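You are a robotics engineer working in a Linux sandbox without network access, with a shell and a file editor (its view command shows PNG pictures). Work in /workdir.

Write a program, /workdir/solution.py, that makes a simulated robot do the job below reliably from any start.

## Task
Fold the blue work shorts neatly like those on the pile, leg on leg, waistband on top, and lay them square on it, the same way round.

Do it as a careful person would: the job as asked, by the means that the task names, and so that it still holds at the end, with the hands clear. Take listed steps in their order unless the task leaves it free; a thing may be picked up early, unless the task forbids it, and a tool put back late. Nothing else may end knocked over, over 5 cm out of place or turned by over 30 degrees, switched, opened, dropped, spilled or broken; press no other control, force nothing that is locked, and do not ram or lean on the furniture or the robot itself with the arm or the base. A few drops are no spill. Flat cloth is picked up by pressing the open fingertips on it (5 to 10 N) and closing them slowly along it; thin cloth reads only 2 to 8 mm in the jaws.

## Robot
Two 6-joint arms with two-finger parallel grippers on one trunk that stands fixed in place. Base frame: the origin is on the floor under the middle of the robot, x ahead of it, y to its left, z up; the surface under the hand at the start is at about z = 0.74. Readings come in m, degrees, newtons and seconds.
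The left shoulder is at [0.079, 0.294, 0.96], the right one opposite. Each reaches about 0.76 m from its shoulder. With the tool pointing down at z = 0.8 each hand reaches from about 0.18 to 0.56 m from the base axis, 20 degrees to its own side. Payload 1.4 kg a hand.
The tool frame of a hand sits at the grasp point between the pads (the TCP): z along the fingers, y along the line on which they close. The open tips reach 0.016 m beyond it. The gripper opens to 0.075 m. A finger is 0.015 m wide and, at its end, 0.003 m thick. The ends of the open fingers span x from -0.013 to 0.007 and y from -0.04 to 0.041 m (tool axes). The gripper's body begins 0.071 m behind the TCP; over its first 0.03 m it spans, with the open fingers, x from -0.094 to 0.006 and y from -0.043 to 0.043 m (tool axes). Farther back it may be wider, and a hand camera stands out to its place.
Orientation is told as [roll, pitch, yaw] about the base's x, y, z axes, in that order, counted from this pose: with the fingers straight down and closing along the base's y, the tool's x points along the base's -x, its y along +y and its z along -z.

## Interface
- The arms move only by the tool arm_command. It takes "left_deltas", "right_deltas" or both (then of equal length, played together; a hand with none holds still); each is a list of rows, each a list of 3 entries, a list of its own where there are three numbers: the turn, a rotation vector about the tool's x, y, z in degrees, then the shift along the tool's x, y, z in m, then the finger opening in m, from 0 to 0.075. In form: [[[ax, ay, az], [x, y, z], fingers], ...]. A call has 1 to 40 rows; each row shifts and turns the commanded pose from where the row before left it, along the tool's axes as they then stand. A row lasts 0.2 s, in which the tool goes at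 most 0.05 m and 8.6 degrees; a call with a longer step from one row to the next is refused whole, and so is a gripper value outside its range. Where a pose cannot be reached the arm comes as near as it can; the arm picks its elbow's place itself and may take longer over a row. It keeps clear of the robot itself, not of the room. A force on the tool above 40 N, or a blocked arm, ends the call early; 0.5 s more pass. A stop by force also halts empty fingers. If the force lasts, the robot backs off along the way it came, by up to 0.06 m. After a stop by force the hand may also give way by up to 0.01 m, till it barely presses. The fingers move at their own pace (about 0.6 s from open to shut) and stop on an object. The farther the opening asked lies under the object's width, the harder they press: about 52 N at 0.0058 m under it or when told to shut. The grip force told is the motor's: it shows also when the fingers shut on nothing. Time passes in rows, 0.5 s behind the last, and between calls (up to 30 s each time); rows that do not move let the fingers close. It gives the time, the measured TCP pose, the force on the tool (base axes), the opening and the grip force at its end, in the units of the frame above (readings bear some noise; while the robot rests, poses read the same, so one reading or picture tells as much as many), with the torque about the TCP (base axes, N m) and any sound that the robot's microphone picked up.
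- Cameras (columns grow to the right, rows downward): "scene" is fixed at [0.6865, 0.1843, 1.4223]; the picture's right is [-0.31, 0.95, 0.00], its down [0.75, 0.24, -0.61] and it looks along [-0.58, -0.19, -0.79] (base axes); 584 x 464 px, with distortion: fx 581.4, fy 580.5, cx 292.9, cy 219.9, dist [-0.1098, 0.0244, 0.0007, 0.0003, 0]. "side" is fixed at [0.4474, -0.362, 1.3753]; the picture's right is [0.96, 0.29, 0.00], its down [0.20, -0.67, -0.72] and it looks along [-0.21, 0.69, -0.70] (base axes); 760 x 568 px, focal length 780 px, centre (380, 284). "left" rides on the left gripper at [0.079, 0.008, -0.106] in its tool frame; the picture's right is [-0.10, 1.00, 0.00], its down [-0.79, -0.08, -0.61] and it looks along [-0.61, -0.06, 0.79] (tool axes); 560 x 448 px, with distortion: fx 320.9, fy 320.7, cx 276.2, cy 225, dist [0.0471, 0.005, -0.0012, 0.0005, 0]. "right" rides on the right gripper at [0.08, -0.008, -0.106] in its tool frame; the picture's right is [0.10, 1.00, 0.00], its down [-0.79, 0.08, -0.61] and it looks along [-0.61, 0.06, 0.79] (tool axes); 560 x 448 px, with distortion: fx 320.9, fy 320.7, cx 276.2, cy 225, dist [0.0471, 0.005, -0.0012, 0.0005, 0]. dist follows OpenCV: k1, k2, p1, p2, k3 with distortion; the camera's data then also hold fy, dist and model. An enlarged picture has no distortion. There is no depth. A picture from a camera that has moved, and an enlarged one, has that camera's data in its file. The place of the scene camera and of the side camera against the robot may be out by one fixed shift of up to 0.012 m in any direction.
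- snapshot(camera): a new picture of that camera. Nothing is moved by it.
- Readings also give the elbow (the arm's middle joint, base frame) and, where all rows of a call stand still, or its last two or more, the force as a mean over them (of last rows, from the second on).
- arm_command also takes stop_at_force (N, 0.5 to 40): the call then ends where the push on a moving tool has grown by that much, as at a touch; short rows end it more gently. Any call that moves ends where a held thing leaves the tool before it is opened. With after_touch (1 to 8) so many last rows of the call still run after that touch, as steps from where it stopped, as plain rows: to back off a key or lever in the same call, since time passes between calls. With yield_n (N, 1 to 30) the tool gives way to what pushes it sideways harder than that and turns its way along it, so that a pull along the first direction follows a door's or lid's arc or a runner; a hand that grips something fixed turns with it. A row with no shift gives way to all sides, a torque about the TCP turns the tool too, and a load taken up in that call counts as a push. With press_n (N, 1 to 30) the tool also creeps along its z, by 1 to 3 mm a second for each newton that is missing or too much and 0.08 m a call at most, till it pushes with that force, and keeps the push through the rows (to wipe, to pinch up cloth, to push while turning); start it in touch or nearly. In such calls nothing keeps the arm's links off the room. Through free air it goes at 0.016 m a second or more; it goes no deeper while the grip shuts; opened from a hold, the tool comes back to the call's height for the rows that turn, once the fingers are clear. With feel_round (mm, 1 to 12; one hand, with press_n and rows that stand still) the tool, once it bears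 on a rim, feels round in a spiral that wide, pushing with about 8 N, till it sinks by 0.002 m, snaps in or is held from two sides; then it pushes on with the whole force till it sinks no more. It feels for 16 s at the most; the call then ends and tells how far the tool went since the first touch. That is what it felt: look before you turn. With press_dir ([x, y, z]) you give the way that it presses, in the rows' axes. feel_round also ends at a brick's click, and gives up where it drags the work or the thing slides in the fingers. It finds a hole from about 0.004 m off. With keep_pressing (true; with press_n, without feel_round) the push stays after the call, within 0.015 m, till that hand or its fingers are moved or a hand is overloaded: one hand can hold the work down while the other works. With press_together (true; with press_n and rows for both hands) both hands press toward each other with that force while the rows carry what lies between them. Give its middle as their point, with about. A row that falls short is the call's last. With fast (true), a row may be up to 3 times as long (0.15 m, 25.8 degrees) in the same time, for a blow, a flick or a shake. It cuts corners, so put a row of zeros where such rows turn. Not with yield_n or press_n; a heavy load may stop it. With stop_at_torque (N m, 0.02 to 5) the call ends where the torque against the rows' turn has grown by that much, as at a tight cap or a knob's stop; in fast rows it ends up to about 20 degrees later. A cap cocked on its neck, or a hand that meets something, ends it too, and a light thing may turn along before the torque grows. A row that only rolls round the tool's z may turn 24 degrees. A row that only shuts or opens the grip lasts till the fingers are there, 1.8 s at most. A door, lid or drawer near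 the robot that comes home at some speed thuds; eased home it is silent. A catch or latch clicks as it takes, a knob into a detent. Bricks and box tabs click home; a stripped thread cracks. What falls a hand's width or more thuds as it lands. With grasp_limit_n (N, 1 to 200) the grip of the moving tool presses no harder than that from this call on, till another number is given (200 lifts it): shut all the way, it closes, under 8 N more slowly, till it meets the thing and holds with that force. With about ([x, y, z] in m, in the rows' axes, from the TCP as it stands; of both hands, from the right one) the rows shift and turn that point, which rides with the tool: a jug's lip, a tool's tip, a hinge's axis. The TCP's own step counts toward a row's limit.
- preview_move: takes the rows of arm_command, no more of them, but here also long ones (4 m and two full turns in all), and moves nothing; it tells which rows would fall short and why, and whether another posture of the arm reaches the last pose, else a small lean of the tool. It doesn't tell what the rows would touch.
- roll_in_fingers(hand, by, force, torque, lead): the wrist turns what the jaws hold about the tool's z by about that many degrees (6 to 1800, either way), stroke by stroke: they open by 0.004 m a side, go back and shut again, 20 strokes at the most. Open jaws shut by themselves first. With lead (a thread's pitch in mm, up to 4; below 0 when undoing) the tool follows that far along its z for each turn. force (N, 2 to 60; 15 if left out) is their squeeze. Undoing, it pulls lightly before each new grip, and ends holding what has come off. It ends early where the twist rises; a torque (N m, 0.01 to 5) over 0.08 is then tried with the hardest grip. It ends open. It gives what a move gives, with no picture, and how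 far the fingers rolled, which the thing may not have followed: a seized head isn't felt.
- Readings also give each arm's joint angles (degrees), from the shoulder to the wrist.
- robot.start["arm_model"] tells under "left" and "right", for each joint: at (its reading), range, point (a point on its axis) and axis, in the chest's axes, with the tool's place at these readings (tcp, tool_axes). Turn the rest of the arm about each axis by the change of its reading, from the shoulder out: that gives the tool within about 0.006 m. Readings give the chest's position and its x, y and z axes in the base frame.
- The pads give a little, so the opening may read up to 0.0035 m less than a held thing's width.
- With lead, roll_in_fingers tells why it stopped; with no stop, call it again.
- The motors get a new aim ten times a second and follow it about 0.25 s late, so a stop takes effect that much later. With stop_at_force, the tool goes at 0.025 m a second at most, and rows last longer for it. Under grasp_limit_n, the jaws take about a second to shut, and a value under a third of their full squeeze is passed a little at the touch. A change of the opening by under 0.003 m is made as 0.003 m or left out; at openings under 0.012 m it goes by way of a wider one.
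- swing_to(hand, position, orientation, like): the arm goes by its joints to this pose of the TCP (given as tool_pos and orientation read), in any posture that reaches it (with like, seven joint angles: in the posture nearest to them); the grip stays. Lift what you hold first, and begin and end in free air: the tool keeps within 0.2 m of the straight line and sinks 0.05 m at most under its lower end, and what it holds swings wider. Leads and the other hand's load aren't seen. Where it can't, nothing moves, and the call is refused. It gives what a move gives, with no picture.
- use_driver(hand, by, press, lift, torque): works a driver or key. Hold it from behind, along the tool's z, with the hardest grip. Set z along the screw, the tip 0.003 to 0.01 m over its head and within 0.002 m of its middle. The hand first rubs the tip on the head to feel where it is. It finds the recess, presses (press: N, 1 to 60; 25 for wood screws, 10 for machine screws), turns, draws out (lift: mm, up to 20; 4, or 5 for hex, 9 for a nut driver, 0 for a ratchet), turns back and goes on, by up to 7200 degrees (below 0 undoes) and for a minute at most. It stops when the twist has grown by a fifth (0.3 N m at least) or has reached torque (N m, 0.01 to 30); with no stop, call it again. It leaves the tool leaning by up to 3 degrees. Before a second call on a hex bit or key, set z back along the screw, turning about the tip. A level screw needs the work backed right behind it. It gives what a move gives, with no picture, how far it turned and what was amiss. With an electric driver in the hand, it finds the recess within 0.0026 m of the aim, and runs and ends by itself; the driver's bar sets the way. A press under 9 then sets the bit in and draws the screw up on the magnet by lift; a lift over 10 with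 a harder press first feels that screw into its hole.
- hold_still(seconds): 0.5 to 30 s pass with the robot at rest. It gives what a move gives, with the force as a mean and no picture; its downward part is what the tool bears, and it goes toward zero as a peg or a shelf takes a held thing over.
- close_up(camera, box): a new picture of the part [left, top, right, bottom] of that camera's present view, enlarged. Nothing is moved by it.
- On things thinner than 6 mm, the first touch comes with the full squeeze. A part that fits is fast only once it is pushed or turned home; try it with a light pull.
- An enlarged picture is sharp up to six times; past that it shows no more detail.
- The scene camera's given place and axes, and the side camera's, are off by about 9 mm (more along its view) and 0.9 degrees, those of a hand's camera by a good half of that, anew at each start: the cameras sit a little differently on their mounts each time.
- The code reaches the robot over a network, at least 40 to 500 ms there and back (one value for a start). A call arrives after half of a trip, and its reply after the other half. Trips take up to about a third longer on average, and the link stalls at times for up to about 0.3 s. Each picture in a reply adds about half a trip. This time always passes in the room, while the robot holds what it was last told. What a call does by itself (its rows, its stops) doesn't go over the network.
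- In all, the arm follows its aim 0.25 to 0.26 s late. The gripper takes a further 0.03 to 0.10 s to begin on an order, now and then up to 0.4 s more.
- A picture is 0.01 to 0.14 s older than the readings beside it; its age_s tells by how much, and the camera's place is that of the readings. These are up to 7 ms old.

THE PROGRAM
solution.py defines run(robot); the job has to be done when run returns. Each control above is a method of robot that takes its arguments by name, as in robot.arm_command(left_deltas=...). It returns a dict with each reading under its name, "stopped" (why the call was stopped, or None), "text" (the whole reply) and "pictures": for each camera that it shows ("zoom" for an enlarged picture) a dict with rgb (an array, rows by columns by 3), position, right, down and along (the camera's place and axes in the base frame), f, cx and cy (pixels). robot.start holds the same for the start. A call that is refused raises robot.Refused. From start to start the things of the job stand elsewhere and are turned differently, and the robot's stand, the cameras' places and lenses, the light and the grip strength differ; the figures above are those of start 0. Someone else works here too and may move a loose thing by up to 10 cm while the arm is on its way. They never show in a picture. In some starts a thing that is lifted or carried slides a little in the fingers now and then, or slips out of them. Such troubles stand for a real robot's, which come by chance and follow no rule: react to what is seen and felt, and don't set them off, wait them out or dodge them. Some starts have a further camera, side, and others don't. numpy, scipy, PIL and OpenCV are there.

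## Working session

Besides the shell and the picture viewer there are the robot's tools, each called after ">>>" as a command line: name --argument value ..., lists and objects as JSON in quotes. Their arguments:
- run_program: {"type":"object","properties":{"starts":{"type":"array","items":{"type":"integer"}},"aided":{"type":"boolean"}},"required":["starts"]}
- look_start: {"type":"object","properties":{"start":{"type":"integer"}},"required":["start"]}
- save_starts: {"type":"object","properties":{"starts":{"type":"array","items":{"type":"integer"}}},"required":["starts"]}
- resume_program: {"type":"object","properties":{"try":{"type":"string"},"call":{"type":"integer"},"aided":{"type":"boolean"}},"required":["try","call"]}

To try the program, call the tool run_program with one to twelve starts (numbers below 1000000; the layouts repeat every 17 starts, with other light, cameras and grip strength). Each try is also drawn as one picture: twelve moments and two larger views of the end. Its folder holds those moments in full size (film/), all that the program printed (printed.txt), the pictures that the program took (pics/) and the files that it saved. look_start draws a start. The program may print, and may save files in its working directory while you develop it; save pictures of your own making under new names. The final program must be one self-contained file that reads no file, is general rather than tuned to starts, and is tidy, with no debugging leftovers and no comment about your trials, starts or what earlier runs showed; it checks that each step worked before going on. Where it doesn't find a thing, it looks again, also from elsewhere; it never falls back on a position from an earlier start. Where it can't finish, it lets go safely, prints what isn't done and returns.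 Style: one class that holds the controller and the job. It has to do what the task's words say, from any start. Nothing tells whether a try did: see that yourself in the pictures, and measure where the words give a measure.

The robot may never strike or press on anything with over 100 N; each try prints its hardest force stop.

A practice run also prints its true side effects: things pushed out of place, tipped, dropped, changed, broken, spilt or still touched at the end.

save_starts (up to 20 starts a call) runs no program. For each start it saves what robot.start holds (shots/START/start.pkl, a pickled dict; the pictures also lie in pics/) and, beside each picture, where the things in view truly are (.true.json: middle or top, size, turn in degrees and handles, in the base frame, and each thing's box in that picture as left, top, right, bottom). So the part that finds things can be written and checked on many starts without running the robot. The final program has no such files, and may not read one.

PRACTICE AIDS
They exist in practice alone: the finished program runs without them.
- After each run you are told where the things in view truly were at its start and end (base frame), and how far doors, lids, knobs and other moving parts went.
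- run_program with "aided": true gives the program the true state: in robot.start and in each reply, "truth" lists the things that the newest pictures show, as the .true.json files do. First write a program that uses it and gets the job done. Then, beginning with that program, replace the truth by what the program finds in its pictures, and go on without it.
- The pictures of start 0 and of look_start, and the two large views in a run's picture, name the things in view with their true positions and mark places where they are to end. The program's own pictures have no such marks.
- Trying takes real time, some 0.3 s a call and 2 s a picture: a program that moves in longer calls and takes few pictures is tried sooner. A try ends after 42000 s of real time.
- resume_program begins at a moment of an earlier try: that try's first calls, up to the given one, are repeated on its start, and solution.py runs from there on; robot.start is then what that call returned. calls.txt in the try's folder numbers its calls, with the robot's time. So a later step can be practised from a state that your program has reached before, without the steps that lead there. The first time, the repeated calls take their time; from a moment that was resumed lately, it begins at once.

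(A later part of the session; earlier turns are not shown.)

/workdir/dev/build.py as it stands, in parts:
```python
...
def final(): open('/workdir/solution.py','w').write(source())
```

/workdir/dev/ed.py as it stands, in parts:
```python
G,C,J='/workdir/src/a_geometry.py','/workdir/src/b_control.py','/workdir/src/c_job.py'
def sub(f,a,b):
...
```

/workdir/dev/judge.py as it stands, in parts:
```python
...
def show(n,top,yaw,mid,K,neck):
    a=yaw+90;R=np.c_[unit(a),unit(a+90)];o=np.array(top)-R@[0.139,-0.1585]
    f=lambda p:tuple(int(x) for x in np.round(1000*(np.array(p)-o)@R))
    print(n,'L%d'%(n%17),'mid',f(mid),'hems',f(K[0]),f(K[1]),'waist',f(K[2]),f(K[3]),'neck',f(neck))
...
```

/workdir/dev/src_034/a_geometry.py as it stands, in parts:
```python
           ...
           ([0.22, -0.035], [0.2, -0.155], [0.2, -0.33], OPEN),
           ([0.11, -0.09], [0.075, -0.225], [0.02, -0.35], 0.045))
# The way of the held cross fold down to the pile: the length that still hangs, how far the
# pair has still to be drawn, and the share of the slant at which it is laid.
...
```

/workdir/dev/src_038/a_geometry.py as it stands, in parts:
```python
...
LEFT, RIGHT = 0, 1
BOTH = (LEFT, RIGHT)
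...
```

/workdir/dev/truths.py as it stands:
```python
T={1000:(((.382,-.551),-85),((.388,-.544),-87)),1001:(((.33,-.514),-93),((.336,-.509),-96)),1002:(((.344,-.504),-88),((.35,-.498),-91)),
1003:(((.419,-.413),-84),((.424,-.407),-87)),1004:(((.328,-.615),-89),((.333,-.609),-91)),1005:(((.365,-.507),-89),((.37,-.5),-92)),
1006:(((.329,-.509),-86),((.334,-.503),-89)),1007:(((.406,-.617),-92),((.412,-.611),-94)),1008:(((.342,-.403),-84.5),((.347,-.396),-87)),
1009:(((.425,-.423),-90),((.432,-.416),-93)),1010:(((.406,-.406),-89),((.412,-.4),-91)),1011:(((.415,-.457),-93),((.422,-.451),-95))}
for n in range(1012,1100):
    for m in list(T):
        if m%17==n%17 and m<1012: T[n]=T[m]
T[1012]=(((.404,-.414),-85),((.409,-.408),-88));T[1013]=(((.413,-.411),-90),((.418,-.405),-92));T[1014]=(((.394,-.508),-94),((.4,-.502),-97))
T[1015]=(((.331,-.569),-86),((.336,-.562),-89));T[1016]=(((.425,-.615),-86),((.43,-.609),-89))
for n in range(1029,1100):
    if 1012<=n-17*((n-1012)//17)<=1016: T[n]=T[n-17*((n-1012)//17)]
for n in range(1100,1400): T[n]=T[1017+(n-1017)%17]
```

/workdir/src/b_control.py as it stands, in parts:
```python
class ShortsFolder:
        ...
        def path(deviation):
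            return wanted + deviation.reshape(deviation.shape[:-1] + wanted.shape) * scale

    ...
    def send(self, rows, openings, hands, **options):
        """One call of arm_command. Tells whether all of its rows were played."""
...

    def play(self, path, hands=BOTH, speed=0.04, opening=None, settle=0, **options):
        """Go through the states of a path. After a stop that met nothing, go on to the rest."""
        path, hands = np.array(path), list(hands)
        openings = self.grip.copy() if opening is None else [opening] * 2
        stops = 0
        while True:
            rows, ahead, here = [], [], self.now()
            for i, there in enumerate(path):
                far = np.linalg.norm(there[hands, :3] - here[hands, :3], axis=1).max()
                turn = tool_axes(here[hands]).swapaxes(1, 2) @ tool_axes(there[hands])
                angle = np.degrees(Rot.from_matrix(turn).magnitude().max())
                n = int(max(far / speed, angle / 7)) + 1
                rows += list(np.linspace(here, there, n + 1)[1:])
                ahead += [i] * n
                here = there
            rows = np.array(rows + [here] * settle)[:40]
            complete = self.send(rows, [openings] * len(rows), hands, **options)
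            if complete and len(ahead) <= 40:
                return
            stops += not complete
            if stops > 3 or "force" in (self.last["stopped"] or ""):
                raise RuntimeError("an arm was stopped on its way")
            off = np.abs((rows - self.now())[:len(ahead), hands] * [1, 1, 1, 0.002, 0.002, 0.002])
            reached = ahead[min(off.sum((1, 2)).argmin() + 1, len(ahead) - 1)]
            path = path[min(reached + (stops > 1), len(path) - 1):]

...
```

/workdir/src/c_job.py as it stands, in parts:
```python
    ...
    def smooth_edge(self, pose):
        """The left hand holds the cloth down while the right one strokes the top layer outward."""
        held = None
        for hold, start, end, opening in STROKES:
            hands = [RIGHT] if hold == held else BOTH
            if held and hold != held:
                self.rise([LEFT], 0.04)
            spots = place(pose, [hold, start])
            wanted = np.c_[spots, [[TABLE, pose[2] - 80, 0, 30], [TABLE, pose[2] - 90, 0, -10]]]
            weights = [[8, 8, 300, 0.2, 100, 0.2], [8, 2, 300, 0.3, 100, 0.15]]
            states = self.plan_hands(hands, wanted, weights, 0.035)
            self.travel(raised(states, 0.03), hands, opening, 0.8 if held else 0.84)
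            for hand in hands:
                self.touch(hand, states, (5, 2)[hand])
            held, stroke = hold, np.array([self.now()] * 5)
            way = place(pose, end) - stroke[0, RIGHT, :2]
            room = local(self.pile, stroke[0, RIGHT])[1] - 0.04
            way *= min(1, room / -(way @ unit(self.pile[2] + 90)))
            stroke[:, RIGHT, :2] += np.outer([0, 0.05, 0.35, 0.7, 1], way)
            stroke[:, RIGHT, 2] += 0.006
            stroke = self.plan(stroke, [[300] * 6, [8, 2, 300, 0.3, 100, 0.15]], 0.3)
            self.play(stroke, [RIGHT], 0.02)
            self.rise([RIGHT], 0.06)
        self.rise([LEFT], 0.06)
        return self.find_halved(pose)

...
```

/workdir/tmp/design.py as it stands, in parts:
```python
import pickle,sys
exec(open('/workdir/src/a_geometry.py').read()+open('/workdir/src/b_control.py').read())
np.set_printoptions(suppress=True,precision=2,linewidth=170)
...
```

```bash
cd /workdir; cat dev/build.py; ls dev; sed -n 1,75p src/a_geometry.py; cat tmp/j38.py
```

```text
import pickle,numpy as np,glob
def fp(st): return tuple(float(x) for x in np.round(st['pictures']['scene']['position'],4))+(round(float(st['pictures']['scene']['rgb'].mean()),1),)
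def source(): return ''.join(open(f).read() for f in sorted(glob.glob('/workdir/src/*.py')))
def build(V={},watch=(),extra=''):
    VARS={fp(pickle.load(open(f'/workdir/shots/{n}/start.pkl','rb'))):v for n,v in V.items()}
    open('/workdir/solution.py','w').write(source()+open('/workdir/dev/spy.py').read()+extra+f'VARS={VARS}\nWATCH={list(watch)}\n')
def final(): open('/workdir/solution.py','w').write(source())
build.py
bump.py
calib_an.py
cam.py
col.py
col2.py
core.py
crop.py
ctl.py
ctl2.py
dry.sh
e1.py
e2.py
e20.py
e21.py
e22.py
e23.py
e24.py
e25.py
e3.py
e4.py
e5.py
e6.py
e7.py
e8.py
ed.py
endpic.py
f1an.py
fake.py
fake2.py
fake3.py
fin.py
fitc.py
fitc2.py
fitc3.py
halfpic.py
hem.py
hem2.py
judge.py
kin.py
kin2.py
laydat.py
layend.py
lib0.py
lib1.py
lp.py
masks.py
mk.py
mont.py
obl.py
oh.py
orth.py
pinch.py
plans.py
plans2.py
probe1.py
resurvey.py
solution_027.py
solution_029.py
solution_031.py
solution_036.py
solution_038.py
spy.py
src_015
src_016
src_017
src_019
src_023
src_024
src_025
src_026
src_027
src_029
src_031
src_034
src_035
src_036
src_038
stage.py
starts.py
top.py
towdat.py
truths.py
v1.py
v2.py
v3.py
v4.py
v5.py
v6.py
v7.py
v8.py
vis1.py
vis2.py
waist.py
"""Fold the work shorts leg on leg, then across, and lay them square on the pile.

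A hand's state is [x, y, z of the fingertips, yaw, lean across the jaws, lean along them].
A pose on the table is [x, y, heading]. Lengths are in m, angles in degrees.
"""
from types import SimpleNamespace

import cv2
import numpy as np
from scipy.linalg import block_diag
from scipy.optimize import least_squares
from scipy.spatial import cKDTree
from scipy.spatial.transform import Rotation as Rot

HANDS = ("left", "right")
LEFT, RIGHT = 0, 1
BOTH = (LEFT, RIGHT)
FIXED = ("scene", "side")
OPEN = 0.075
REACH = 0.772  # of the fingertips from the shoulder
TABLE = 0.742  # top of one layer of cloth on the table
PILE_TOP = 0.772
# Heights at which a camera sees a thing's outline: on the near side, and on the far side.
HALVED_EDGES = (0.743, 0.748)
PILE_EDGES = (0.744, 0.767)
CLOTH_TINT = np.array([-0.217, -0.037, 0.253])  # its log red, green and blue in white light

# Outlines, clockwise: along from the hems to the waistband, and to the left of the centre seam.
HALF = np.array([
    [0.19, 0], [0.186, 0.009], [0.168, 0.017], [0, 0.0355], [0, 0.317], [0.168, 0.303],
    [0.19, 0.288], [0.225, 0.286], [0.265, 0.277], [0.325, 0.259], [0.365, 0.243],
    [0.405, 0.223], [0.443, 0.199], [0.48, 0.199], [0.48, 0]])
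SPREAD = np.r_[HALF, HALF[-2:0:-1] * [1, -1]]
HALVED = HALF[::-1] * [1, -1]
CROSS = 0.211  # where the second fold runs
WAIST = np.array([0.43, 0.172])  # where the left hand takes the waist's edge
# A folded pair, from the corner where its two folds meet.
FOLDED = np.array([
    [0, 0], [0.278, 0], [0.278, -0.199], [0.241, -0.199], [0.202, -0.224], [0.202, -0.317],
    [0.034, -0.303], [0.012, -0.288], [0, -0.287]])

# States of both hands from which the table is first looked at.
SURVEY = np.array([
    [[0.31, 0.28, 0.93, 34, -27, -15], [0.34, -0.27, 1.04, 100, -28, 5]],
    [[0.28, 0.02, 0.96, 45, -19, 6], [0.37, -0.44, 0.93, 49, 14, 34]],
    [[0.30, 0.02, 0.92, -94, 19, 0], [0.30, -0.42, 1.0, -60, 0, 12]],
    [[0.32, 0.45, 0.95, -32, -12, 20], [0.32, 0.0, 0.93, -48, 15, 10]],
    [[0.43, 0.37, 1.0, -78, 8, 24], [0.37, -0.38, 0.98, 49, 10, 30]]])
# The way of a held edge over the centre seam: across and up, in shares of its distance from it.
ARC = np.array([[0.62, 0.62], [0.35, 0.86], [0.03, 1], [-0.17, 0.88], [-0.45, 0.66],
                [-0.74, 0.43], [-0.92, 0.23], [-0.99, 0.07]])
# Smoothing strokes on the halved shorts: where the other hand holds, from, to, and jaw opening.
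STROKES = (([0.22, -0.035], [0.33, -0.125], [0.33, -0.3], OPEN),
           ([0.22, -0.035], [0.2, -0.155], [0.2, -0.33], OPEN),
           ([0.11, -0.09], [0.075, -0.225], [0.02, -0.35], 0.045),
           ([0.11, -0.09], [0.085, -0.25], [-0.015, -0.325], 0.03))
# The way of the held cross fold down to the pile: the length that still hangs, how far the
# pair has still to be drawn, and the share of the slant at which it is laid.
LAY = np.array([[0.295, 0.068, 1], [0.245, 0.068, 1], [0.19, 0.068, 1], [0.13, 0.068, 1],
                [0.078, 0.062, 0.7], [0.042, 0.058, 0.35], [0.02, 0.055, 0]])

# The robot's shape, as balls [x, y, z, radius] on upper arm, forearm, wrist and hand.
DOWN = np.diag([-1.0, 1.0, -1.0])
TIPS = np.array([-0.003, 0, 0.016])
SHOULDERS = np.array([[0.06, 0.3, 0.96], [0.06, -0.3, 0.96]])
ARM_BALLS = np.array([
    [0, 0, 0.255, 0.055], [-0.007, 0, 0.157, 0.052], [-0.049, 0, 0.03, 0.081],
    [-0.034, 0, 0.125, 0.036], [-0.014, 0, 0.192, 0.037], [0, 0, 0.253, 0.052],
    [-0.066, 0, 0.074, 0.037], [0.025, 0, 0.076, 0.025]])
HAND_BALLS = np.array([
    [-0.045, 0, -0.155, 0.034], [-0.043, 0, -0.198, 0.031], [-0.084, 0.051, -0.062, 0.014],
    [-0.084, -0.051, -0.062, 0.014], [-0.015, 0.035, -0.09, 0.016], [-0.015, -0.035, -0.09, 0.016],
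    [0.097, 0, -0.12, 0.008], [0.048, 0, -0.125, 0.01], [0.08, 0, -0.108, 0.02],
    [-0.05, 0, -0.06, 0.015], [0, 0.04, -0.012, 0.01], [0, -0.04, -0.012, 0.01]])
BALLS = np.r_[ARM_BALLS, HAND_BALLS]
import sys;sys.path.insert(0,'/workdir/dev')
from judge import show
from truths import T
D={1059:((.33,-.39),[(.386,-.554),(.419,-.56),(.495,-.445),(.489,-.422)],(.479,-.248)),
1061:((.395,-.383),[(.45,-.546),(.471,-.563),(.552,-.446),(.538,-.433)],(.545,-.25)),
1062:((.405,-.432),[(.423,-.617),(.472,-.626),(.559,-.497),(.555,-.472)],(.559,-.301)),
1063:((.392,-.394),[(.467,-.559),(.483,-.574),(.554,-.429),(.536,-.426)],(.526,-.242)),
1064:((.404,-.385),[(.459,-.552),(.486,-.568),(.548,-.456),(.542,-.433)],(.554,-.259)),
1071:((.412,-.394),[(.469,-.562),(.521,-.559),(.57,-.435),(.55,-.433)],(.543,-.248)),
1077:((.414,-.4),[(.457,-.564),(.501,-.569),(.57,-.443),(.565,-.444)],(.558,-.257)),
1080:((.396,-.388),[(.466,-.547),(.49,-.568),(.554,-.434),(.539,-.422)],(.531,-.24)),
1094:((.41,-.403),[(.449,-.592),(.489,-.575),(.57,-.449),(.564,-.453)],(.565,-.265)),
1111:((.415,-.406),[(.452,-.588),(.496,-.586),(.574,-.449),(.561,-.458)],(.564,-.268)),
1128:((.418,-.402),[(.475,-.568),(.494,-.586),(.573,-.454),(.549,-.465)],(.567,-.277))}
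for n,(mid,K,neck) in D.items(): show(n,*T[n][0],mid,K,neck)
```

```bash
cd /workdir; cat > solution.py <<'EOF'
def run(robot):
    print(robot.start["stopped"])
    print(robot.start["text"])
EOF
```

```text
(no output)
```

>>> resume_program --try "038_start1088" --call 124

```text
start 1088: the program ran to its end; ended at 152 s after 0 calls; force stops 0; side effects: work shorts is still touched; picture: runs/039_start1088/film.png
truly, at the start (base frame, m): blue work shorts middle [0.433, 0.09, 0.743], its own corners (two of the hem, then the upper outer ends) [[0.195, 0.407, 0.746], [0.195, -0.227, 0.746], [0.675, -0.108, 0.747], [0.674, 0.285, 0.751]], the middle of its top edge [0.675, 0.09, 0.742], 100% lying open; folded blue shorts middle [0.419, -0.413, 0.764], turned -84.0 degrees; yellow duster middle [0.342, 0.558, 0.756], its own corners [[0.371, 0.53, 0.743], [0.343, 0.424, 0.741], [0.268, 0.576, 0.766], [0.403, 0.657, 0.741]], 28% lying open; folded blue shorts middle [0.424, -0.407, 0.748], turned -87.0 degrees
truly, at the end (base frame, m): blue work shorts middle [0.434, -0.039, 0.745], its own corners (two of the hem, then the upper outer ends) [[0.216, -0.21, 0.754], [0.204, -0.229, 0.743], [0.677, -0.094, 0.745], [0.657, -0.08, 0.771]], the middle of its top edge [0.67, 0.101, 0.753], 51% lying open; folded blue shorts middle [0.419, -0.413, 0.764], turned -84.0 degrees; folded blue shorts middle [0.424, -0.407, 0.748], turned -87.0 degrees
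None
time_s: 151.8
left_tool_pos: [0.3002, 0.0133, 0.7614]
left_orientation: [0.8, -31.0, -77.6]
left_wrist_force: [-0.6, 1.7, 7.0]
left_moment: [0.03, 0.02, -0.04]
left_grip_width: 0.0448
left_gripper_force: 0.0
left_joint angles: [46.6, 28.0, 0.0, 128.5, -4.2, 75.3, -27.2]
left_elbow: [0.159, 0.195, 1.193]
right_tool_pos: [0.2027, -0.3162, 0.7642]
right_orientation: [0.4, 26.2, -81.0]
right_wrist_force: [-0.4, 1.1, 1.0]
right_moment: [-0.04, -0.02, -0.04]
right_grip_width: 0.03
right_gripper_force: 0.0
right_joint angles: [-38.8, 25.8, 0.0, 146.0, 27.9, 72.4, 39.2]
right_elbow: [0.165, -0.385, 1.198]
right hand out of reach, approached as far as the arm can: row 1 (row 1: the arm would meet the robot's body; short by 0.02 m and 2.0 degrees)
right joints allow a turn about the tool's z of: [0.0, -70.0]
chest position: [-0.0, -0.0001, 0.9598]
chest axes: [[1.0, 0.0, 0.0001], [0.0, 1.0, 0.0], [-0.0001, 0.0, 1.0]]
```

```bash
cd /workdir; cp dev/solution_038.py solution.py; diff -r src dev/src_038 && echo same; grep -n "class Upset" -B3 -A6 src/*.py; cat dev/dry.sh
```

```text
same
src/a_geometry.py-84-UNKNOWNS = 36  # twelve for each arm and six for each fixed camera
src/a_geometry.py-85-
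src/a_geometry.py-86-
src/a_geometry.py:87:class Upset(RuntimeError):
src/a_geometry.py-88-    """Something has slipped or been moved, so that a fold has to be begun again."""
src/a_geometry.py-89-
src/a_geometry.py-90-
src/a_geometry.py-91-def unit(angle):
src/a_geometry.py-92-    return np.array([np.cos(np.radians(angle)), np.sin(np.radians(angle))])
src/a_geometry.py-93-
cd /workdir; (OMP_NUM_THREADS=1 python3 dev/fake3.py ${1:-0 2 4 6 8 10 12 14 16} > tmp/o1 2>&1 & OMP_NUM_THREADS=1 python3 dev/fake3.py ${2:-1 3 5 7 9 11 13 15} > tmp/o2 2>&1; wait; cat tmp/o1 tmp/o2 | grep -v "None$" | sed 's/tip err.*//' | cut -c1-150 | tr '\n' ' ' | sed 's/ \([0-9]* cpu\)/\n\1/g;s/  */ /g'; echo)
```

```bash
cd /workdir; grep -n "self.play(" src/*.py | grep -v "settle\|speed" | head -20; python3 - <<'EOF'
import re
def sub(f,a,b):
    s=open(f).read(); assert s.count(a)==1,(f,a,s.count(a)); open(f,'w').write(s.replace(a,b))
sub('src/a_geometry.py','''           ([0.11, -0.09], [0.075, -0.225], [0.02, -0.35], 0.045),
           ([0.11, -0.09], [0.085, -0.25], [-0.015, -0.325], 0.03))
''','''           ([0.11, -0.09], [0.075, -0.225], [0.02, -0.35], 0.045))
''')
sub('src/b_control.py','''    def play(self, path, hands=BOTH, speed=0.04, opening=None, settle=0, **options):
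        """Go through the states of a path. After a stop that met nothing, go on to the rest."""
''','''    def play(self, path, hands=BOTH, speed=0.04, opening=None, settle=0, whole=True):
        """Go through the states of a path. After a stop that met nothing, go on to the rest.

        A path that needn't be gone whole ends at the first stop.
        """
''')
sub('src/b_control.py','''            complete = self.send(rows, [openings] * len(rows), hands, **options)
            if complete and len(ahead) <= 40:
                return
''','''            complete = self.send(rows, [openings] * len(rows), hands)
            if complete and len(ahead) <= 40 or not (complete or whole):
                return
''')
sub('src/c_job.py','''            self.play(stroke, [RIGHT], 0.02)
''','''            self.play(stroke, [RIGHT], 0.02, whole=False)
''')
EOF
diff -r src dev/src_038; diff dev/src_036/a_geometry.py src/a_geometry.py; grep -n "play" dev/spy.py dev/fake3.py | head
python3 -c "import sys;sys.path.insert(0,'dev');from build import *;final()"; awk 'length>100' solution.py; python3 -m pyflakes solution.py 2>/dev/null; bash dev/dry.sh "0 6" "1 5"
```

```text
src/b_control.py:243:        self.play(self.plan(path, weights), hands, 0.03)
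src/c_job.py:86:                self.play([self.now()], [hand], opening=opening)
src/c_job.py:130:        self.play([goal], [RIGHT], 0.025)
src/c_job.py:249:            self.play(stroke, [RIGHT], 0.02)
diff -r src/a_geometry.py dev/src_038/a_geometry.py
55c55,56
<            ([0.11, -0.09], [0.075, -0.225], [0.02, -0.35], 0.045))
---
>            ([0.11, -0.09], [0.075, -0.225], [0.02, -0.35], 0.045),
>            ([0.11, -0.09], [0.085, -0.25], [-0.015, -0.325], 0.03))
diff -r src/b_control.py dev/src_038/b_control.py
152,156c152,153
<     def play(self, path, hands=BOTH, speed=0.04, opening=None, settle=0, whole=True):
<         """Go through the states of a path. After a stop that met nothing, go on to the rest.
< 
<         A path that needn't be gone whole ends at the first stop.
<         """
---
>     def play(self, path, hands=BOTH, speed=0.04, opening=None, settle=0, **options):
>         """Go through the states of a path. After a stop that met nothing, go on to the rest."""
171,172c168,169
<             complete = self.send(rows, [openings] * len(rows), hands)
<             if complete and len(ahead) <= 40 or not (complete or whole):
---
>             complete = self.send(rows, [openings] * len(rows), hands, **options)
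>             if complete and len(ahead) <= 40:
diff -r src/c_job.py dev/src_038/c_job.py
249c249
<             self.play(stroke, [RIGHT], 0.02, whole=False)
---
>             self.play(stroke, [RIGHT], 0.02)
55,56c55
<            ([0.11, -0.09], [0.075, -0.225], [0.02, -0.35], 0.045),
<            ([0.11, -0.09], [0.085, -0.25], [-0.015, -0.325], 0.03))
---
>            ([0.11, -0.09], [0.075, -0.225], [0.02, -0.35], 0.045))
dev/spy.py:6:SKIP = {'arm_command', 'snapshot', 'fit', 'plan', 'plan_hands', '<lambda>', 'send', 'play', 'travel', 'press', 'look', 'call', '<listcomp>', '<genexpr>', 'inner', 'look_at', 'after', 'snap', 'persist'}
0 cpu 25 
6 cpu 24 
1 cpu 20 
5 cpu 26 
```

```bash
cd /workdir; python3 - <<'EOF'
import ast
t=ast.parse(open('solution.py').read())
print({k.arg for n in ast.walk(t) if isinstance(n,ast.Call) and isinstance(n.func,ast.Attribute) and n.func.attr=='play' for k in n.keywords})
EOF
cp solution.py dev/solution_040.py; cp -r src dev/src_040; md5sum solution.py; python3 -c "print([(n,n%17) for n in [1065,1066,1067,1068,1069,1070,1072,1073,1074,1075,1076,1105]])"
```

```text
{'speed', 'opening', 'settle', 'whole'}
754b4bac1ffbe9e477051579e8f14066  solution.py
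[(1065, 11), (1066, 12), (1067, 13), (1068, 14), (1069, 15), (1070, 16), (1072, 1), (1073, 2), (1074, 3), (1075, 4), (1076, 5), (1105, 0)]
```

>>> run_program --starts '[1105,1065,1066,1067,1068,1069,1070,1072,1073,1074,1075,1076]'

```text
start 1105: the program ran to its end; ended at 221 s after 152 calls; force stops 0; side effects: none; picture: runs/040_start1105/film.png
truly, at the start (base frame, m): blue work shorts middle [0.433, 0.09, 0.743], its own corners (two of the hem, then the upper outer ends) [[0.195, 0.407, 0.746], [0.195, -0.227, 0.746], [0.675, -0.108, 0.747], [0.674, 0.285, 0.751]], the middle of its top edge [0.675, 0.09, 0.742], 100% lying open; yellow duster middle [0.342, 0.558, 0.756], its own corners [[0.371, 0.53, 0.743], [0.343, 0.424, 0.741], [0.267, 0.576, 0.766], [0.403, 0.657, 0.741]], 28% lying open; folded blue shorts middle [0.419, -0.413, 0.764], turned -84.0 degrees; folded blue shorts middle [0.424, -0.407, 0.748], turned -87.0 degrees
truly, at the end (base frame, m): blue work shorts middle [0.409, -0.39, 0.781], its own corners (two of the hem, then the upper outer ends) [[0.466, -0.555, 0.774], [0.496, -0.573, 0.769], [0.569, -0.432, 0.779], [0.554, -0.422, 0.799]], the middle of its top edge [0.544, -0.24, 0.781], 32% lying open; folded blue shorts middle [0.419, -0.413, 0.764], turned -84.0 degrees; folded blue shorts middle [0.424, -0.407, 0.748], turned -87.0 degrees; yellow duster middle [0.342, 0.558, 0.756], its own corners [[0.371, 0.53, 0.743], [0.343, 0.424, 0.741], [0.267, 0.576, 0.766], [0.403, 0.657, 0.741]], 28% lying open

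start 1065: the program ran to its end; ended at 238 s after 151 calls; force stops 0; side effects: none; picture: runs/040_start1065/film.png
truly, at the start (base frame, m): blue work shorts middle [0.433, -0.01, 0.743], its own corners (two of the hem, then the upper outer ends) [[0.195, 0.307, 0.746], [0.195, -0.327, 0.746], [0.675, -0.208, 0.747], [0.674, 0.185, 0.751]], the middle of its top edge [0.675, -0.01, 0.742], 100% lying open; folded blue shorts middle [0.394, -0.508, 0.764], turned -94.0 degrees; folded blue shorts middle [0.4, -0.502, 0.748], turned -97.0 degrees; yellow duster middle [0.342, 0.458, 0.756], its own corners [[0.371, 0.43, 0.743], [0.343, 0.324, 0.741], [0.268, 0.476, 0.766], [0.403, 0.557, 0.741]], 28% lying open
truly, at the end (base frame, m): blue work shorts middle [0.377, -0.48, 0.783], its own corners (two of the hem, then the upper outer ends) [[0.386, -0.657, 0.778], [0.426, -0.669, 0.776], [0.542, -0.536, 0.776], [0.522, -0.543, 0.8]], the middle of its top edge [0.536, -0.354, 0.794], 32% lying open; folded blue shorts middle [0.394, -0.508, 0.764], turned -94.0 degrees; folded blue shorts middle [0.4, -0.502, 0.748], turned -97.0 degrees; yellow duster middle [0.342, 0.458, 0.756], its own corners [[0.371, 0.43, 0.743], [0.343, 0.324, 0.741], [0.268, 0.476, 0.766], [0.403, 0.557, 0.741]], 28% lying open; red sealant bottle middle [0.203, 0.644, 0.775], turned 22.0 degrees

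start 1066: the program ran to its end; ended at 238 s after 154 calls; force stops 0; side effects: none; picture: runs/040_start1066/film.png
truly, at the start (base frame, m): blue work shorts middle [0.433, -0.06, 0.743], its own corners (two of the hem, then the upper outer ends) [[0.195, 0.257, 0.746], [0.195, -0.377, 0.746], [0.675, -0.258, 0.747], [0.674, 0.135, 0.751]], the middle of its top edge [0.675, -0.06, 0.742], 100% lying open; yellow duster middle [0.342, 0.408, 0.756], its own corners [[0.371, 0.38, 0.743], [0.343, 0.274, 0.741], [0.268, 0.426, 0.766], [0.403, 0.507, 0.741]], 28% lying open; folded blue shorts middle [0.331, -0.569, 0.764], turned -86.0 degrees; folded blue shorts middle [0.336, -0.563, 0.748], turned -89.0 degrees
truly, at the end (base frame, m): blue work shorts middle [0.312, -0.537, 0.781], its own corners (two of the hem, then the upper outer ends) [[0.361, -0.698, 0.773], [0.412, -0.704, 0.772], [0.477, -0.583, 0.781], [0.46, -0.575, 0.799]], the middle of its top edge [0.455, -0.392, 0.784], 32% lying open; folded blue shorts middle [0.331, -0.569, 0.764], turned -86.0 degrees; yellow duster middle [0.342, 0.408, 0.756], its own corners [[0.371, 0.38, 0.743], [0.343, 0.274, 0.741], [0.268, 0.426, 0.766], [0.403, 0.507, 0.741]], 28% lying open; folded blue shorts middle [0.336, -0.563, 0.748], turned -89.0 degrees

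start 1067: the program ran to its end; ended at 230 s after 149 calls; force stops 0; side effects: none; picture: runs/040_start1067/film.png
truly, at the start (base frame, m): blue work shorts middle [0.483, -0.11, 0.743], its own corners (two of the hem, then the upper outer ends) [[0.245, 0.207, 0.746], [0.245, -0.427, 0.746], [0.725, -0.308, 0.747], [0.724, 0.085, 0.751]], the middle of its top edge [0.725, -0.11, 0.742], 100% lying open; yellow duster middle [0.392, 0.358, 0.756], its own corners [[0.421, 0.33, 0.743], [0.393, 0.224, 0.741], [0.318, 0.376, 0.766], [0.453, 0.457, 0.741]], 28% lying open; folded blue shorts middle [0.425, -0.615, 0.764], turned -86.0 degrees; folded blue shorts middle [0.43, -0.609, 0.748], turned -89.0 degrees
truly, at the end (base frame, m): blue work shorts middle [0.418, -0.599, 0.781], its own corners (two of the hem, then the upper outer ends) [[0.448, -0.722, 0.773], [0.504, -0.769, 0.765], [0.569, -0.647, 0.774], [0.553, -0.652, 0.8]], the middle of its top edge [0.555, -0.466, 0.793], 30% lying open; folded blue shorts middle [0.425, -0.615, 0.764], turned -86.0 degrees; yellow duster middle [0.392, 0.358, 0.756], its own corners [[0.421, 0.33, 0.743], [0.393, 0.224, 0.741], [0.318, 0.376, 0.766], [0.453, 0.457, 0.741]], 28% lying open; folded blue shorts middle [0.43, -0.609, 0.748], turned -89.0 degrees

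start 1068: the program ran to its end; ended at 250 s after 150 calls; force stops 0; side effects: none; picture: runs/040_start1068/film.png
truly, at the start (base frame, m): blue work shorts middle [0.433, -0.06, 0.743], its own corners (two of the hem, then the upper outer ends) [[0.195, 0.257, 0.746], [0.195, -0.377, 0.746], [0.675, -0.258, 0.747], [0.674, 0.135, 0.751]], the middle of its top edge [0.675, -0.06, 0.742], 100% lying open; folded blue shorts middle [0.382, -0.551, 0.764], turned -85.0 degrees; folded blue shorts middle [0.387, -0.545, 0.748], turned -87.0 degrees; yellow duster middle [0.342, 0.408, 0.756], its own corners [[0.371, 0.38, 0.743], [0.343, 0.274, 0.741], [0.268, 0.426, 0.766], [0.403, 0.507, 0.741]], 28% lying open
truly, at the end (base frame, m): blue work shorts middle [0.361, -0.523, 0.781], its own corners (two of the hem, then the upper outer ends) [[0.412, -0.689, 0.774], [0.464, -0.688, 0.773], [0.518, -0.582, 0.78], [0.511, -0.554, 0.8]], the middle of its top edge [0.505, -0.386, 0.777], 32% lying open; folded blue shorts middle [0.382, -0.551, 0.764], turned -85.0 degrees; folded blue shorts middle [0.387, -0.545, 0.748], turned -87.0 degrees; yellow duster middle [0.342, 0.408, 0.756], its own corners [[0.371, 0.38, 0.743], [0.343, 0.274, 0.741], [0.268, 0.426, 0.766], [0.403, 0.507, 0.741]], 28% lying open; red sealant bottle middle [0.203, 0.594, 0.775], turned 22.0 degrees

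start 1069: the program ran to its end; ended at 246 s after 150 calls; force stops 0; side effects: none; picture: runs/040_start1069/film.png
truly, at the start (base frame, m): blue work shorts middle [0.433, -0.01, 0.743], its own corners (two of the hem, then the upper outer ends) [[0.195, 0.307, 0.746], [0.195, -0.327, 0.746], [0.675, -0.208, 0.747], [0.674, 0.185, 0.751]], the middle of its top edge [0.675, -0.01, 0.742], 100% lying open; yellow duster middle [0.342, 0.458, 0.756], its own corners [[0.371, 0.43, 0.743], [0.343, 0.324, 0.741], [0.268, 0.476, 0.766], [0.403, 0.557, 0.741]], 28% lying open; folded blue shorts middle [0.33, -0.514, 0.764], turned -93.0 degrees; folded blue shorts middle [0.336, -0.509, 0.748], turned -96.0 degrees
truly, at the end (base frame, m): blue work shorts middle [0.322, -0.489, 0.783], its own corners (two of the hem, then the upper outer ends) [[0.363, -0.657, 0.774], [0.408, -0.662, 0.762], [0.475, -0.555, 0.778], [0.464, -0.544, 0.802]], the middle of its top edge [0.477, -0.363, 0.784], 31% lying open; folded blue shorts middle [0.33, -0.514, 0.764], turned -93.0 degrees; folded blue shorts middle [0.336, -0.509, 0.748], turned -96.0 degrees

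start 1070: the program ran to its end; ended at 240 s after 153 calls; force stops 0; side effects: none; picture: runs/040_start1070/film.png
truly, at the start (base frame, m): blue work shorts middle [0.433, -0.01, 0.743], its own corners (two of the hem, then the upper outer ends) [[0.195, 0.307, 0.746], [0.195, -0.327, 0.746], [0.675, -0.208, 0.747], [0.674, 0.185, 0.751]], the middle of its top edge [0.675, -0.01, 0.742], 100% lying open; yellow duster middle [0.342, 0.458, 0.756], its own corners [[0.371, 0.43, 0.743], [0.343, 0.324, 0.741], [0.268, 0.476, 0.766], [0.403, 0.557, 0.741]], 28% lying open; folded blue shorts middle [0.345, -0.505, 0.764], turned -88.0 degrees; folded blue shorts middle [0.35, -0.498, 0.748], turned -91.0 degrees
truly, at the end (base frame, m): blue work shorts middle [0.332, -0.485, 0.781], its own corners (two of the hem, then the upper outer ends) [[0.379, -0.65, 0.773], [0.4, -0.672, 0.772], [0.493, -0.546, 0.777], [0.476, -0.529, 0.804]], the middle of its top edge [0.483, -0.349, 0.781], 32% lying open; folded blue shorts middle [0.345, -0.504, 0.764], turned -88.0 degrees; folded blue shorts middle [0.35, -0.498, 0.748], turned -91.0 degrees; yellow duster middle [0.342, 0.458, 0.756], its own corners [[0.371, 0.43, 0.743], [0.343, 0.324, 0.741], [0.268, 0.476, 0.766], [0.403, 0.557, 0.741]], 28% lying open

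start 1072: the program ran to its end; ended at 221 s after 150 calls; force stops 0; side effects: none; picture: runs/040_start1072/film.png
truly, at the start (base frame, m): blue work shorts middle [0.433, -0.11, 0.743], its own corners (two of the hem, then the upper outer ends) [[0.195, 0.207, 0.746], [0.195, -0.427, 0.746], [0.675, -0.308, 0.747], [0.674, 0.085, 0.751]], the middle of its top edge [0.675, -0.11, 0.742], 100% lying open; folded blue shorts middle [0.328, -0.615, 0.764], turned -89.0 degrees; folded blue shorts middle [0.333, -0.609, 0.748], turned -91.0 degrees; yellow duster middle [0.342, 0.358, 0.756], its own corners [[0.371, 0.33, 0.743], [0.343, 0.224, 0.741], [0.268, 0.376, 0.766], [0.403, 0.457, 0.741]], 28% lying open
truly, at the end (base frame, m): blue work shorts middle [0.314, -0.585, 0.781], its own corners (two of the hem, then the upper outer ends) [[0.374, -0.736, 0.774], [0.392, -0.764, 0.773], [0.472, -0.646, 0.776], [0.453, -0.639, 0.801]], the middle of its top edge [0.464, -0.457, 0.792], 32% lying open; folded blue shorts middle [0.328, -0.615, 0.764], turned -89.0 degrees; yellow duster middle [0.342, 0.358, 0.756], its own corners [[0.371, 0.33, 0.743], [0.343, 0.224, 0.741], [0.268, 0.376, 0.766], [0.403, 0.457, 0.741]], 28% lying open; folded blue shorts middle [0.333, -0.609, 0.748], turned -91.0 degrees; red sealant bottle middle [0.203, 0.544, 0.775], turned 22.0 degrees; black caddy middle [0.385, 0.66, 0.753], turned 0.0 degrees; purple threadlocker bottle middle [0.203, 0.602, 0.775], turned 22.0 degrees

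start 1073: the program ran to its end; ended at 198 s after 138 calls; force stops 0; side effects: none; picture: runs/040_start1073/film.png
truly, at the start (base frame, m): blue work shorts middle [0.433, -0.01, 0.743], its own corners (two of the hem, then the upper outer ends) [[0.195, 0.307, 0.746], [0.195, -0.327, 0.746], [0.675, -0.208, 0.747], [0.674, 0.185, 0.751]], the middle of its top edge [0.675, -0.01, 0.742], 100% lying open; yellow duster middle [0.342, 0.458, 0.756], its own corners [[0.371, 0.43, 0.743], [0.343, 0.324, 0.741], [0.268, 0.476, 0.766], [0.403, 0.557, 0.741]], 28% lying open; folded blue shorts middle [0.365, -0.507, 0.764], turned -89.0 degrees; folded blue shorts middle [0.37, -0.5, 0.748], turned -92.0 degrees
truly, at the end (base frame, m): blue work shorts middle [0.354, -0.48, 0.781], its own corners (two of the hem, then the upper outer ends) [[0.411, -0.646, 0.774], [0.436, -0.657, 0.768], [0.519, -0.53, 0.779], [0.495, -0.528, 0.802]], the middle of its top edge [0.504, -0.343, 0.789], 32% lying open; folded blue shorts middle [0.364, -0.507, 0.764], turned -89.0 degrees; folded blue shorts middle [0.37, -0.5, 0.748], turned -92.0 degrees; yellow duster middle [0.342, 0.458, 0.756], its own corners [[0.371, 0.43, 0.743], [0.343, 0.324, 0.741], [0.268, 0.476, 0.766], [0.403, 0.557, 0.741]], 28% lying open; red sealant bottle middle [0.203, 0.644, 0.775], turned 22.0 degrees

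start 1074: the program ran to its end; ended at 221 s after 143 calls; force stops 0; side effects: none; picture: runs/040_start1074/film.png
truly, at the start (base frame, m): blue work shorts middle [0.433, -0.01, 0.743], its own corners (two of the hem, then the upper outer ends) [[0.195, 0.307, 0.746], [0.195, -0.327, 0.746], [0.675, -0.208, 0.747], [0.674, 0.185, 0.751]], the middle of its top edge [0.675, -0.01, 0.742], 100% lying open; yellow duster middle [0.342, 0.458, 0.756], its own corners [[0.371, 0.43, 0.743], [0.343, 0.324, 0.741], [0.268, 0.476, 0.766], [0.403, 0.557, 0.741]], 28% lying open; folded blue shorts middle [0.329, -0.509, 0.764], turned -86.0 degrees; folded blue shorts middle [0.334, -0.503, 0.748], turned -89.0 degrees
truly, at the end (base frame, m): blue work shorts middle [0.318, -0.483, 0.781], its own corners (two of the hem, then the upper outer ends) [[0.381, -0.642, 0.774], [0.406, -0.662, 0.767], [0.484, -0.533, 0.775], [0.459, -0.523, 0.798]], the middle of its top edge [0.46, -0.34, 0.783], 32% lying open; folded blue shorts middle [0.329, -0.509, 0.764], turned -86.0 degrees; folded blue shorts middle [0.334, -0.503, 0.748], turned -89.0 degrees; yellow duster middle [0.342, 0.458, 0.756], its own corners [[0.371, 0.43, 0.743], [0.343, 0.324, 0.741], [0.268, 0.476, 0.766], [0.403, 0.557, 0.741]], 28% lying open

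start 1075: the program ran to its end; ended at 240 s after 159 calls; force stops 0; side effects: none; picture: runs/040_start1075/film.png
truly, at the start (base frame, m): blue work shorts middle [0.433, -0.11, 0.743], its own corners (two of the hem, then the upper outer ends) [[0.195, 0.207, 0.746], [0.195, -0.427, 0.746], [0.675, -0.308, 0.747], [0.674, 0.085, 0.751]], the middle of its top edge [0.675, -0.11, 0.742], 100% lying open; yellow duster middle [0.342, 0.358, 0.756], its own corners [[0.371, 0.33, 0.743], [0.343, 0.224, 0.741], [0.267, 0.376, 0.766], [0.403, 0.457, 0.741]], 28% lying open; folded blue shorts middle [0.406, -0.617, 0.764], turned -92.0 degrees; folded blue shorts middle [0.412, -0.611, 0.748], turned -94.0 degrees
truly, at the end (base frame, m): blue work shorts middle [0.394, -0.585, 0.782], its own corners (two of the hem, then the upper outer ends) [[0.431, -0.733, 0.774], [0.467, -0.751, 0.773], [0.552, -0.643, 0.774], [0.535, -0.647, 0.797]], the middle of its top edge [0.54, -0.459, 0.791], 30% lying open; folded blue shorts middle [0.406, -0.617, 0.764], turned -92.0 degrees; folded blue shorts middle [0.412, -0.611, 0.748], turned -94.0 degrees; yellow duster middle [0.342, 0.358, 0.756], its own corners [[0.371, 0.33, 0.743], [0.343, 0.224, 0.741], [0.267, 0.376, 0.766], [0.403, 0.457, 0.741]], 28% lying open; red sealant bottle middle [0.203, 0.544, 0.775], turned 22.0 degrees; black caddy middle [0.385, 0.66, 0.753], turned 0.0 degrees; purple threadlocker bottle middle [0.203, 0.602, 0.775], turned 22.0 degrees; yellow oil bottle middle [0.203, 0.66, 0.779], turned 22.0 degrees

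start 1076: the program ran to its end; ended at 282 s after 165 calls; force stops 0; side effects: none; picture: runs/040_start1076/film.png
truly, at the start (base frame, m): blue work shorts middle [0.433, 0.09, 0.743], its own corners (two of the hem, then the upper outer ends) [[0.195, 0.407, 0.746], [0.195, -0.227, 0.746], [0.675, -0.108, 0.747], [0.674, 0.285, 0.751]], the middle of its top edge [0.675, 0.09, 0.742], 100% lying open; folded blue shorts middle [0.342, -0.403, 0.764], turned -84.0 degrees; folded blue shorts middle [0.347, -0.396, 0.748], turned -87.0 degrees; yellow duster middle [0.342, 0.558, 0.756], its own corners [[0.371, 0.53, 0.743], [0.343, 0.424, 0.741], [0.268, 0.576, 0.766], [0.403, 0.657, 0.741]], 28% lying open
truly, at the end (base frame, m): blue work shorts middle [0.33, -0.383, 0.781], its own corners (two of the hem, then the upper outer ends) [[0.393, -0.534, 0.773], [0.431, -0.54, 0.764], [0.488, -0.449, 0.777], [0.487, -0.42, 0.795]], the middle of its top edge [0.478, -0.25, 0.776], 32% lying open; folded blue shorts middle [0.342, -0.403, 0.764], turned -85.0 degrees; folded blue shorts middle [0.347, -0.396, 0.748], turned -87.0 degrees; yellow duster middle [0.342, 0.558, 0.756], its own corners [[0.371, 0.53, 0.743], [0.343, 0.424, 0.741], [0.268, 0.576, 0.766], [0.403, 0.657, 0.741]], 28% lying open
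```

```bash
cd /workdir; cat runs/040_*/printed.txt; cat > tmp/j40.py <<'EOF'
import sys;sys.path.insert(0,'/workdir/dev')
from judge import show
from truths import T
D={1105:((.409,-.39),[(.466,-.555),(.496,-.573),(.569,-.432),(.554,-.422)],(.544,-.24)),
1065:((.377,-.48),[(.386,-.657),(.426,-.669),(.542,-.536),(.522,-.543)],(.536,-.354)),
1066:((.312,-.537),[(.361,-.698),(.412,-.704),(.477,-.583),(.46,-.575)],(.455,-.392)),
1067:((.418,-.599),[(.448,-.722),(.504,-.769),(.569,-.647),(.553,-.652)],(.555,-.466)),
1068:((.361,-.523),[(.412,-.689),(.464,-.688),(.518,-.582),(.511,-.554)],(.505,-.386)),
1069:((.322,-.489),[(.363,-.657),(.408,-.662),(.475,-.555),(.464,-.544)],(.477,-.363)),
1070:((.332,-.485),[(.379,-.65),(.4,-.672),(.493,-.546),(.476,-.529)],(.483,-.349)),
1072:((.314,-.585),[(.374,-.736),(.392,-.764),(.472,-.646),(.453,-.639)],(.464,-.457)),
1073:((.354,-.48),[(.411,-.646),(.436,-.657),(.519,-.53),(.495,-.528)],(.504,-.343)),
1074:((.318,-.483),[(.381,-.642),(.406,-.662),(.484,-.533),(.459,-.523)],(.46,-.34)),
1075:((.394,-.585),[(.431,-.733),(.467,-.751),(.552,-.643),(.535,-.647)],(.54,-.459)),
1076:((.33,-.383),[(.393,-.534),(.431,-.54),(.488,-.449),(.487,-.42)],(.478,-.25))}
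for n,(mid,K,neck) in D.items(): show(n,*T[n][0],mid,K,neck)
EOF
python3 tmp/j40.py; cat dev/judge.py; OMP_NUM_THREADS=1 python3 dev/endpic.py 040 1105,1065,1066,1067,1068,1069,1070,1072,1073,1074,1075,1076
```

```text
1105 L0 mid (131, -135) hems (171, -305) (199, -326) waist (286, -193) (272, -182) neck (281, 0)
1065 L11 mid (120, -132) hems (141, -308) (182, -317) waist (289, -176) (269, -184) neck (270, 5)
1066 L12 mid (122, -125) hems (160, -289) (210, -299) waist (284, -183) (267, -173) neck (275, 9)
1067 L13 mid (133, -142) hems (154, -267) (207, -318) waist (280, -200) (264, -204) neck (279, -19)
1068 L14 mid (121, -129) hems (157, -299) (209, -302) waist (272, -201) (267, -173) neck (276, -5)
1069 L15 mid (130, -134) hems (179, -300) (225, -302) waist (286, -192) (274, -181) neck (278, 0)
1070 L16 mid (128, -139) hems (169, -306) (189, -328) waist (286, -206) (270, -188) neck (283, -8)
1072 L1 mid (126, -128) hems (183, -280) (200, -309) waist (282, -192) (264, -185) neck (278, -3)
1073 L2 mid (128, -131) hems (183, -298) (207, -310) waist (293, -184) (269, -182) neck (281, 3)
1074 L3 mid (130, -132) hems (182, -295) (205, -316) waist (292, -193) (268, -182) neck (281, 1)
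1075 L4 mid (126, -127) hems (168, -274) (205, -290) waist (286, -179) (269, -184) neck (267, 4)
1076 L5 mid (129, -137) hems (177, -294) (214, -303) waist (280, -218) (282, -189) neck (289, -19)
import numpy as np
def unit(a): return np.array([np.cos(np.radians(a)),np.sin(np.radians(a))])
def show(n,top,yaw,mid,K,neck):
    a=yaw+90;R=np.c_[unit(a),unit(a+90)];o=np.array(top)-R@[0.139,-0.1585]
    f=lambda p:tuple(int(x) for x in np.round(1000*(np.array(p)-o)@R))
    print(n,'L%d'%(n%17),'mid',f(mid),'hems',f(K[0]),f(K[1]),'waist',f(K[2]),f(K[3]),'neck',f(neck))
D=[(1000,(.382,-.551),-85,(.362,-.531),[(.439,-.686),(.457,-.711),(.522,-.568),(.504,-.565)],(.494,-.379)),
(1001,(.33,-.514),-93,(.319,-.49),[(.353,-.668),(.399,-.676),(.481,-.537),(.454,-.545)],(.467,-.355)),
(1002,(.344,-.504),-88,(.324,-.481),[(.383,-.66),(.415,-.652),(.48,-.516),(.468,-.539)],(.466,-.345)),
(1003,(.419,-.413),-84,(.409,-.399),[(.464,-.555),(.512,-.558),(.571,-.439),(.549,-.432)],(.541,-.25)),
(1004,(.328,-.615),-89,(.307,-.593),[(.387,-.732),(.4,-.764),(.465,-.653),(.439,-.653)],(.453,-.468)),
(1005,(.365,-.507),-89,(.348,-.489),[(.376,-.67),(.419,-.671),(.52,-.537),(.493,-.529)],(.5,-.347)),
(1006,(.329,-.509),-86,(.314,-.487),[(.37,-.651),(.403,-.664),(.487,-.527),(.46,-.521)],(.454,-.338)),
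(1007,(.406,-.617),-92,(.392,-.592),[(.467,-.744),(.469,-.775),(.545,-.653),(.525,-.644)],(.533,-.461)),
(1008,(.342,-.403),-85,(.329,-.388),[(.391,-.551),(.424,-.566),(.486,-.441),(.475,-.425)],(.468,-.245)),
(1009,(.425,-.423),-90,(.414,-.398),[(.452,-.575),(.51,-.557),(.573,-.436),(.566,-.443)],(.557,-.255)),
(1010,(.406,-.406),-89,(.393,-.39),[(.445,-.561),(.466,-.574),(.551,-.446),(.535,-.432)],(.541,-.251)),
(1011,(.415,-.457),-93,(.408,-.438),[(.446,-.618),(.489,-.616),(.561,-.503),(.544,-.488)],(.555,-.306))]
if __name__=='__main__':
    for d in D: show(*d)
040_start1105 calib 1.8mm n=201 beyond far,left,near,right [ 11. -18.   1.   0.]
040_start1065 calib 0.6mm n=245 beyond far,left,near,right [14. 11. 21.  5.]
040_start1066 calib 0.7mm n=274 beyond far,left,near,right [ 13.  15.  10. -10.]
040_start1067 calib 0.7mm n=295 beyond far,left,near,right [ 20.  14.  -3. -11.]
040_start1068 calib 0.5mm n=270 beyond far,left,near,right [10. 15. 14. -5.]
040_start1069 calib 0.5mm n=256 beyond far,left,near,right [14. 10.  4. -2.]
040_start1070 calib 0.5mm n=250 beyond far,left,near,right [19. 11. -0.  7.]
040_start1072 calib 0.6mm n=294 beyond far,left,near,right [17. 14.  5.  0.]
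040_start1073 calib 0.6mm n=256 beyond far,left,near,right [16. 12.  5.  4.]
040_start1074 calib 0.6mm n=275 beyond far,left,near,right [19. 12.  3.  3.]
040_start1075 calib 0.6mm n=281 beyond far,left,near,right [11. 12.  9. -8.]
040_start1076 calib 1.1mm n=239 beyond far,left,near,right [22.  6.  6. -2.]
```

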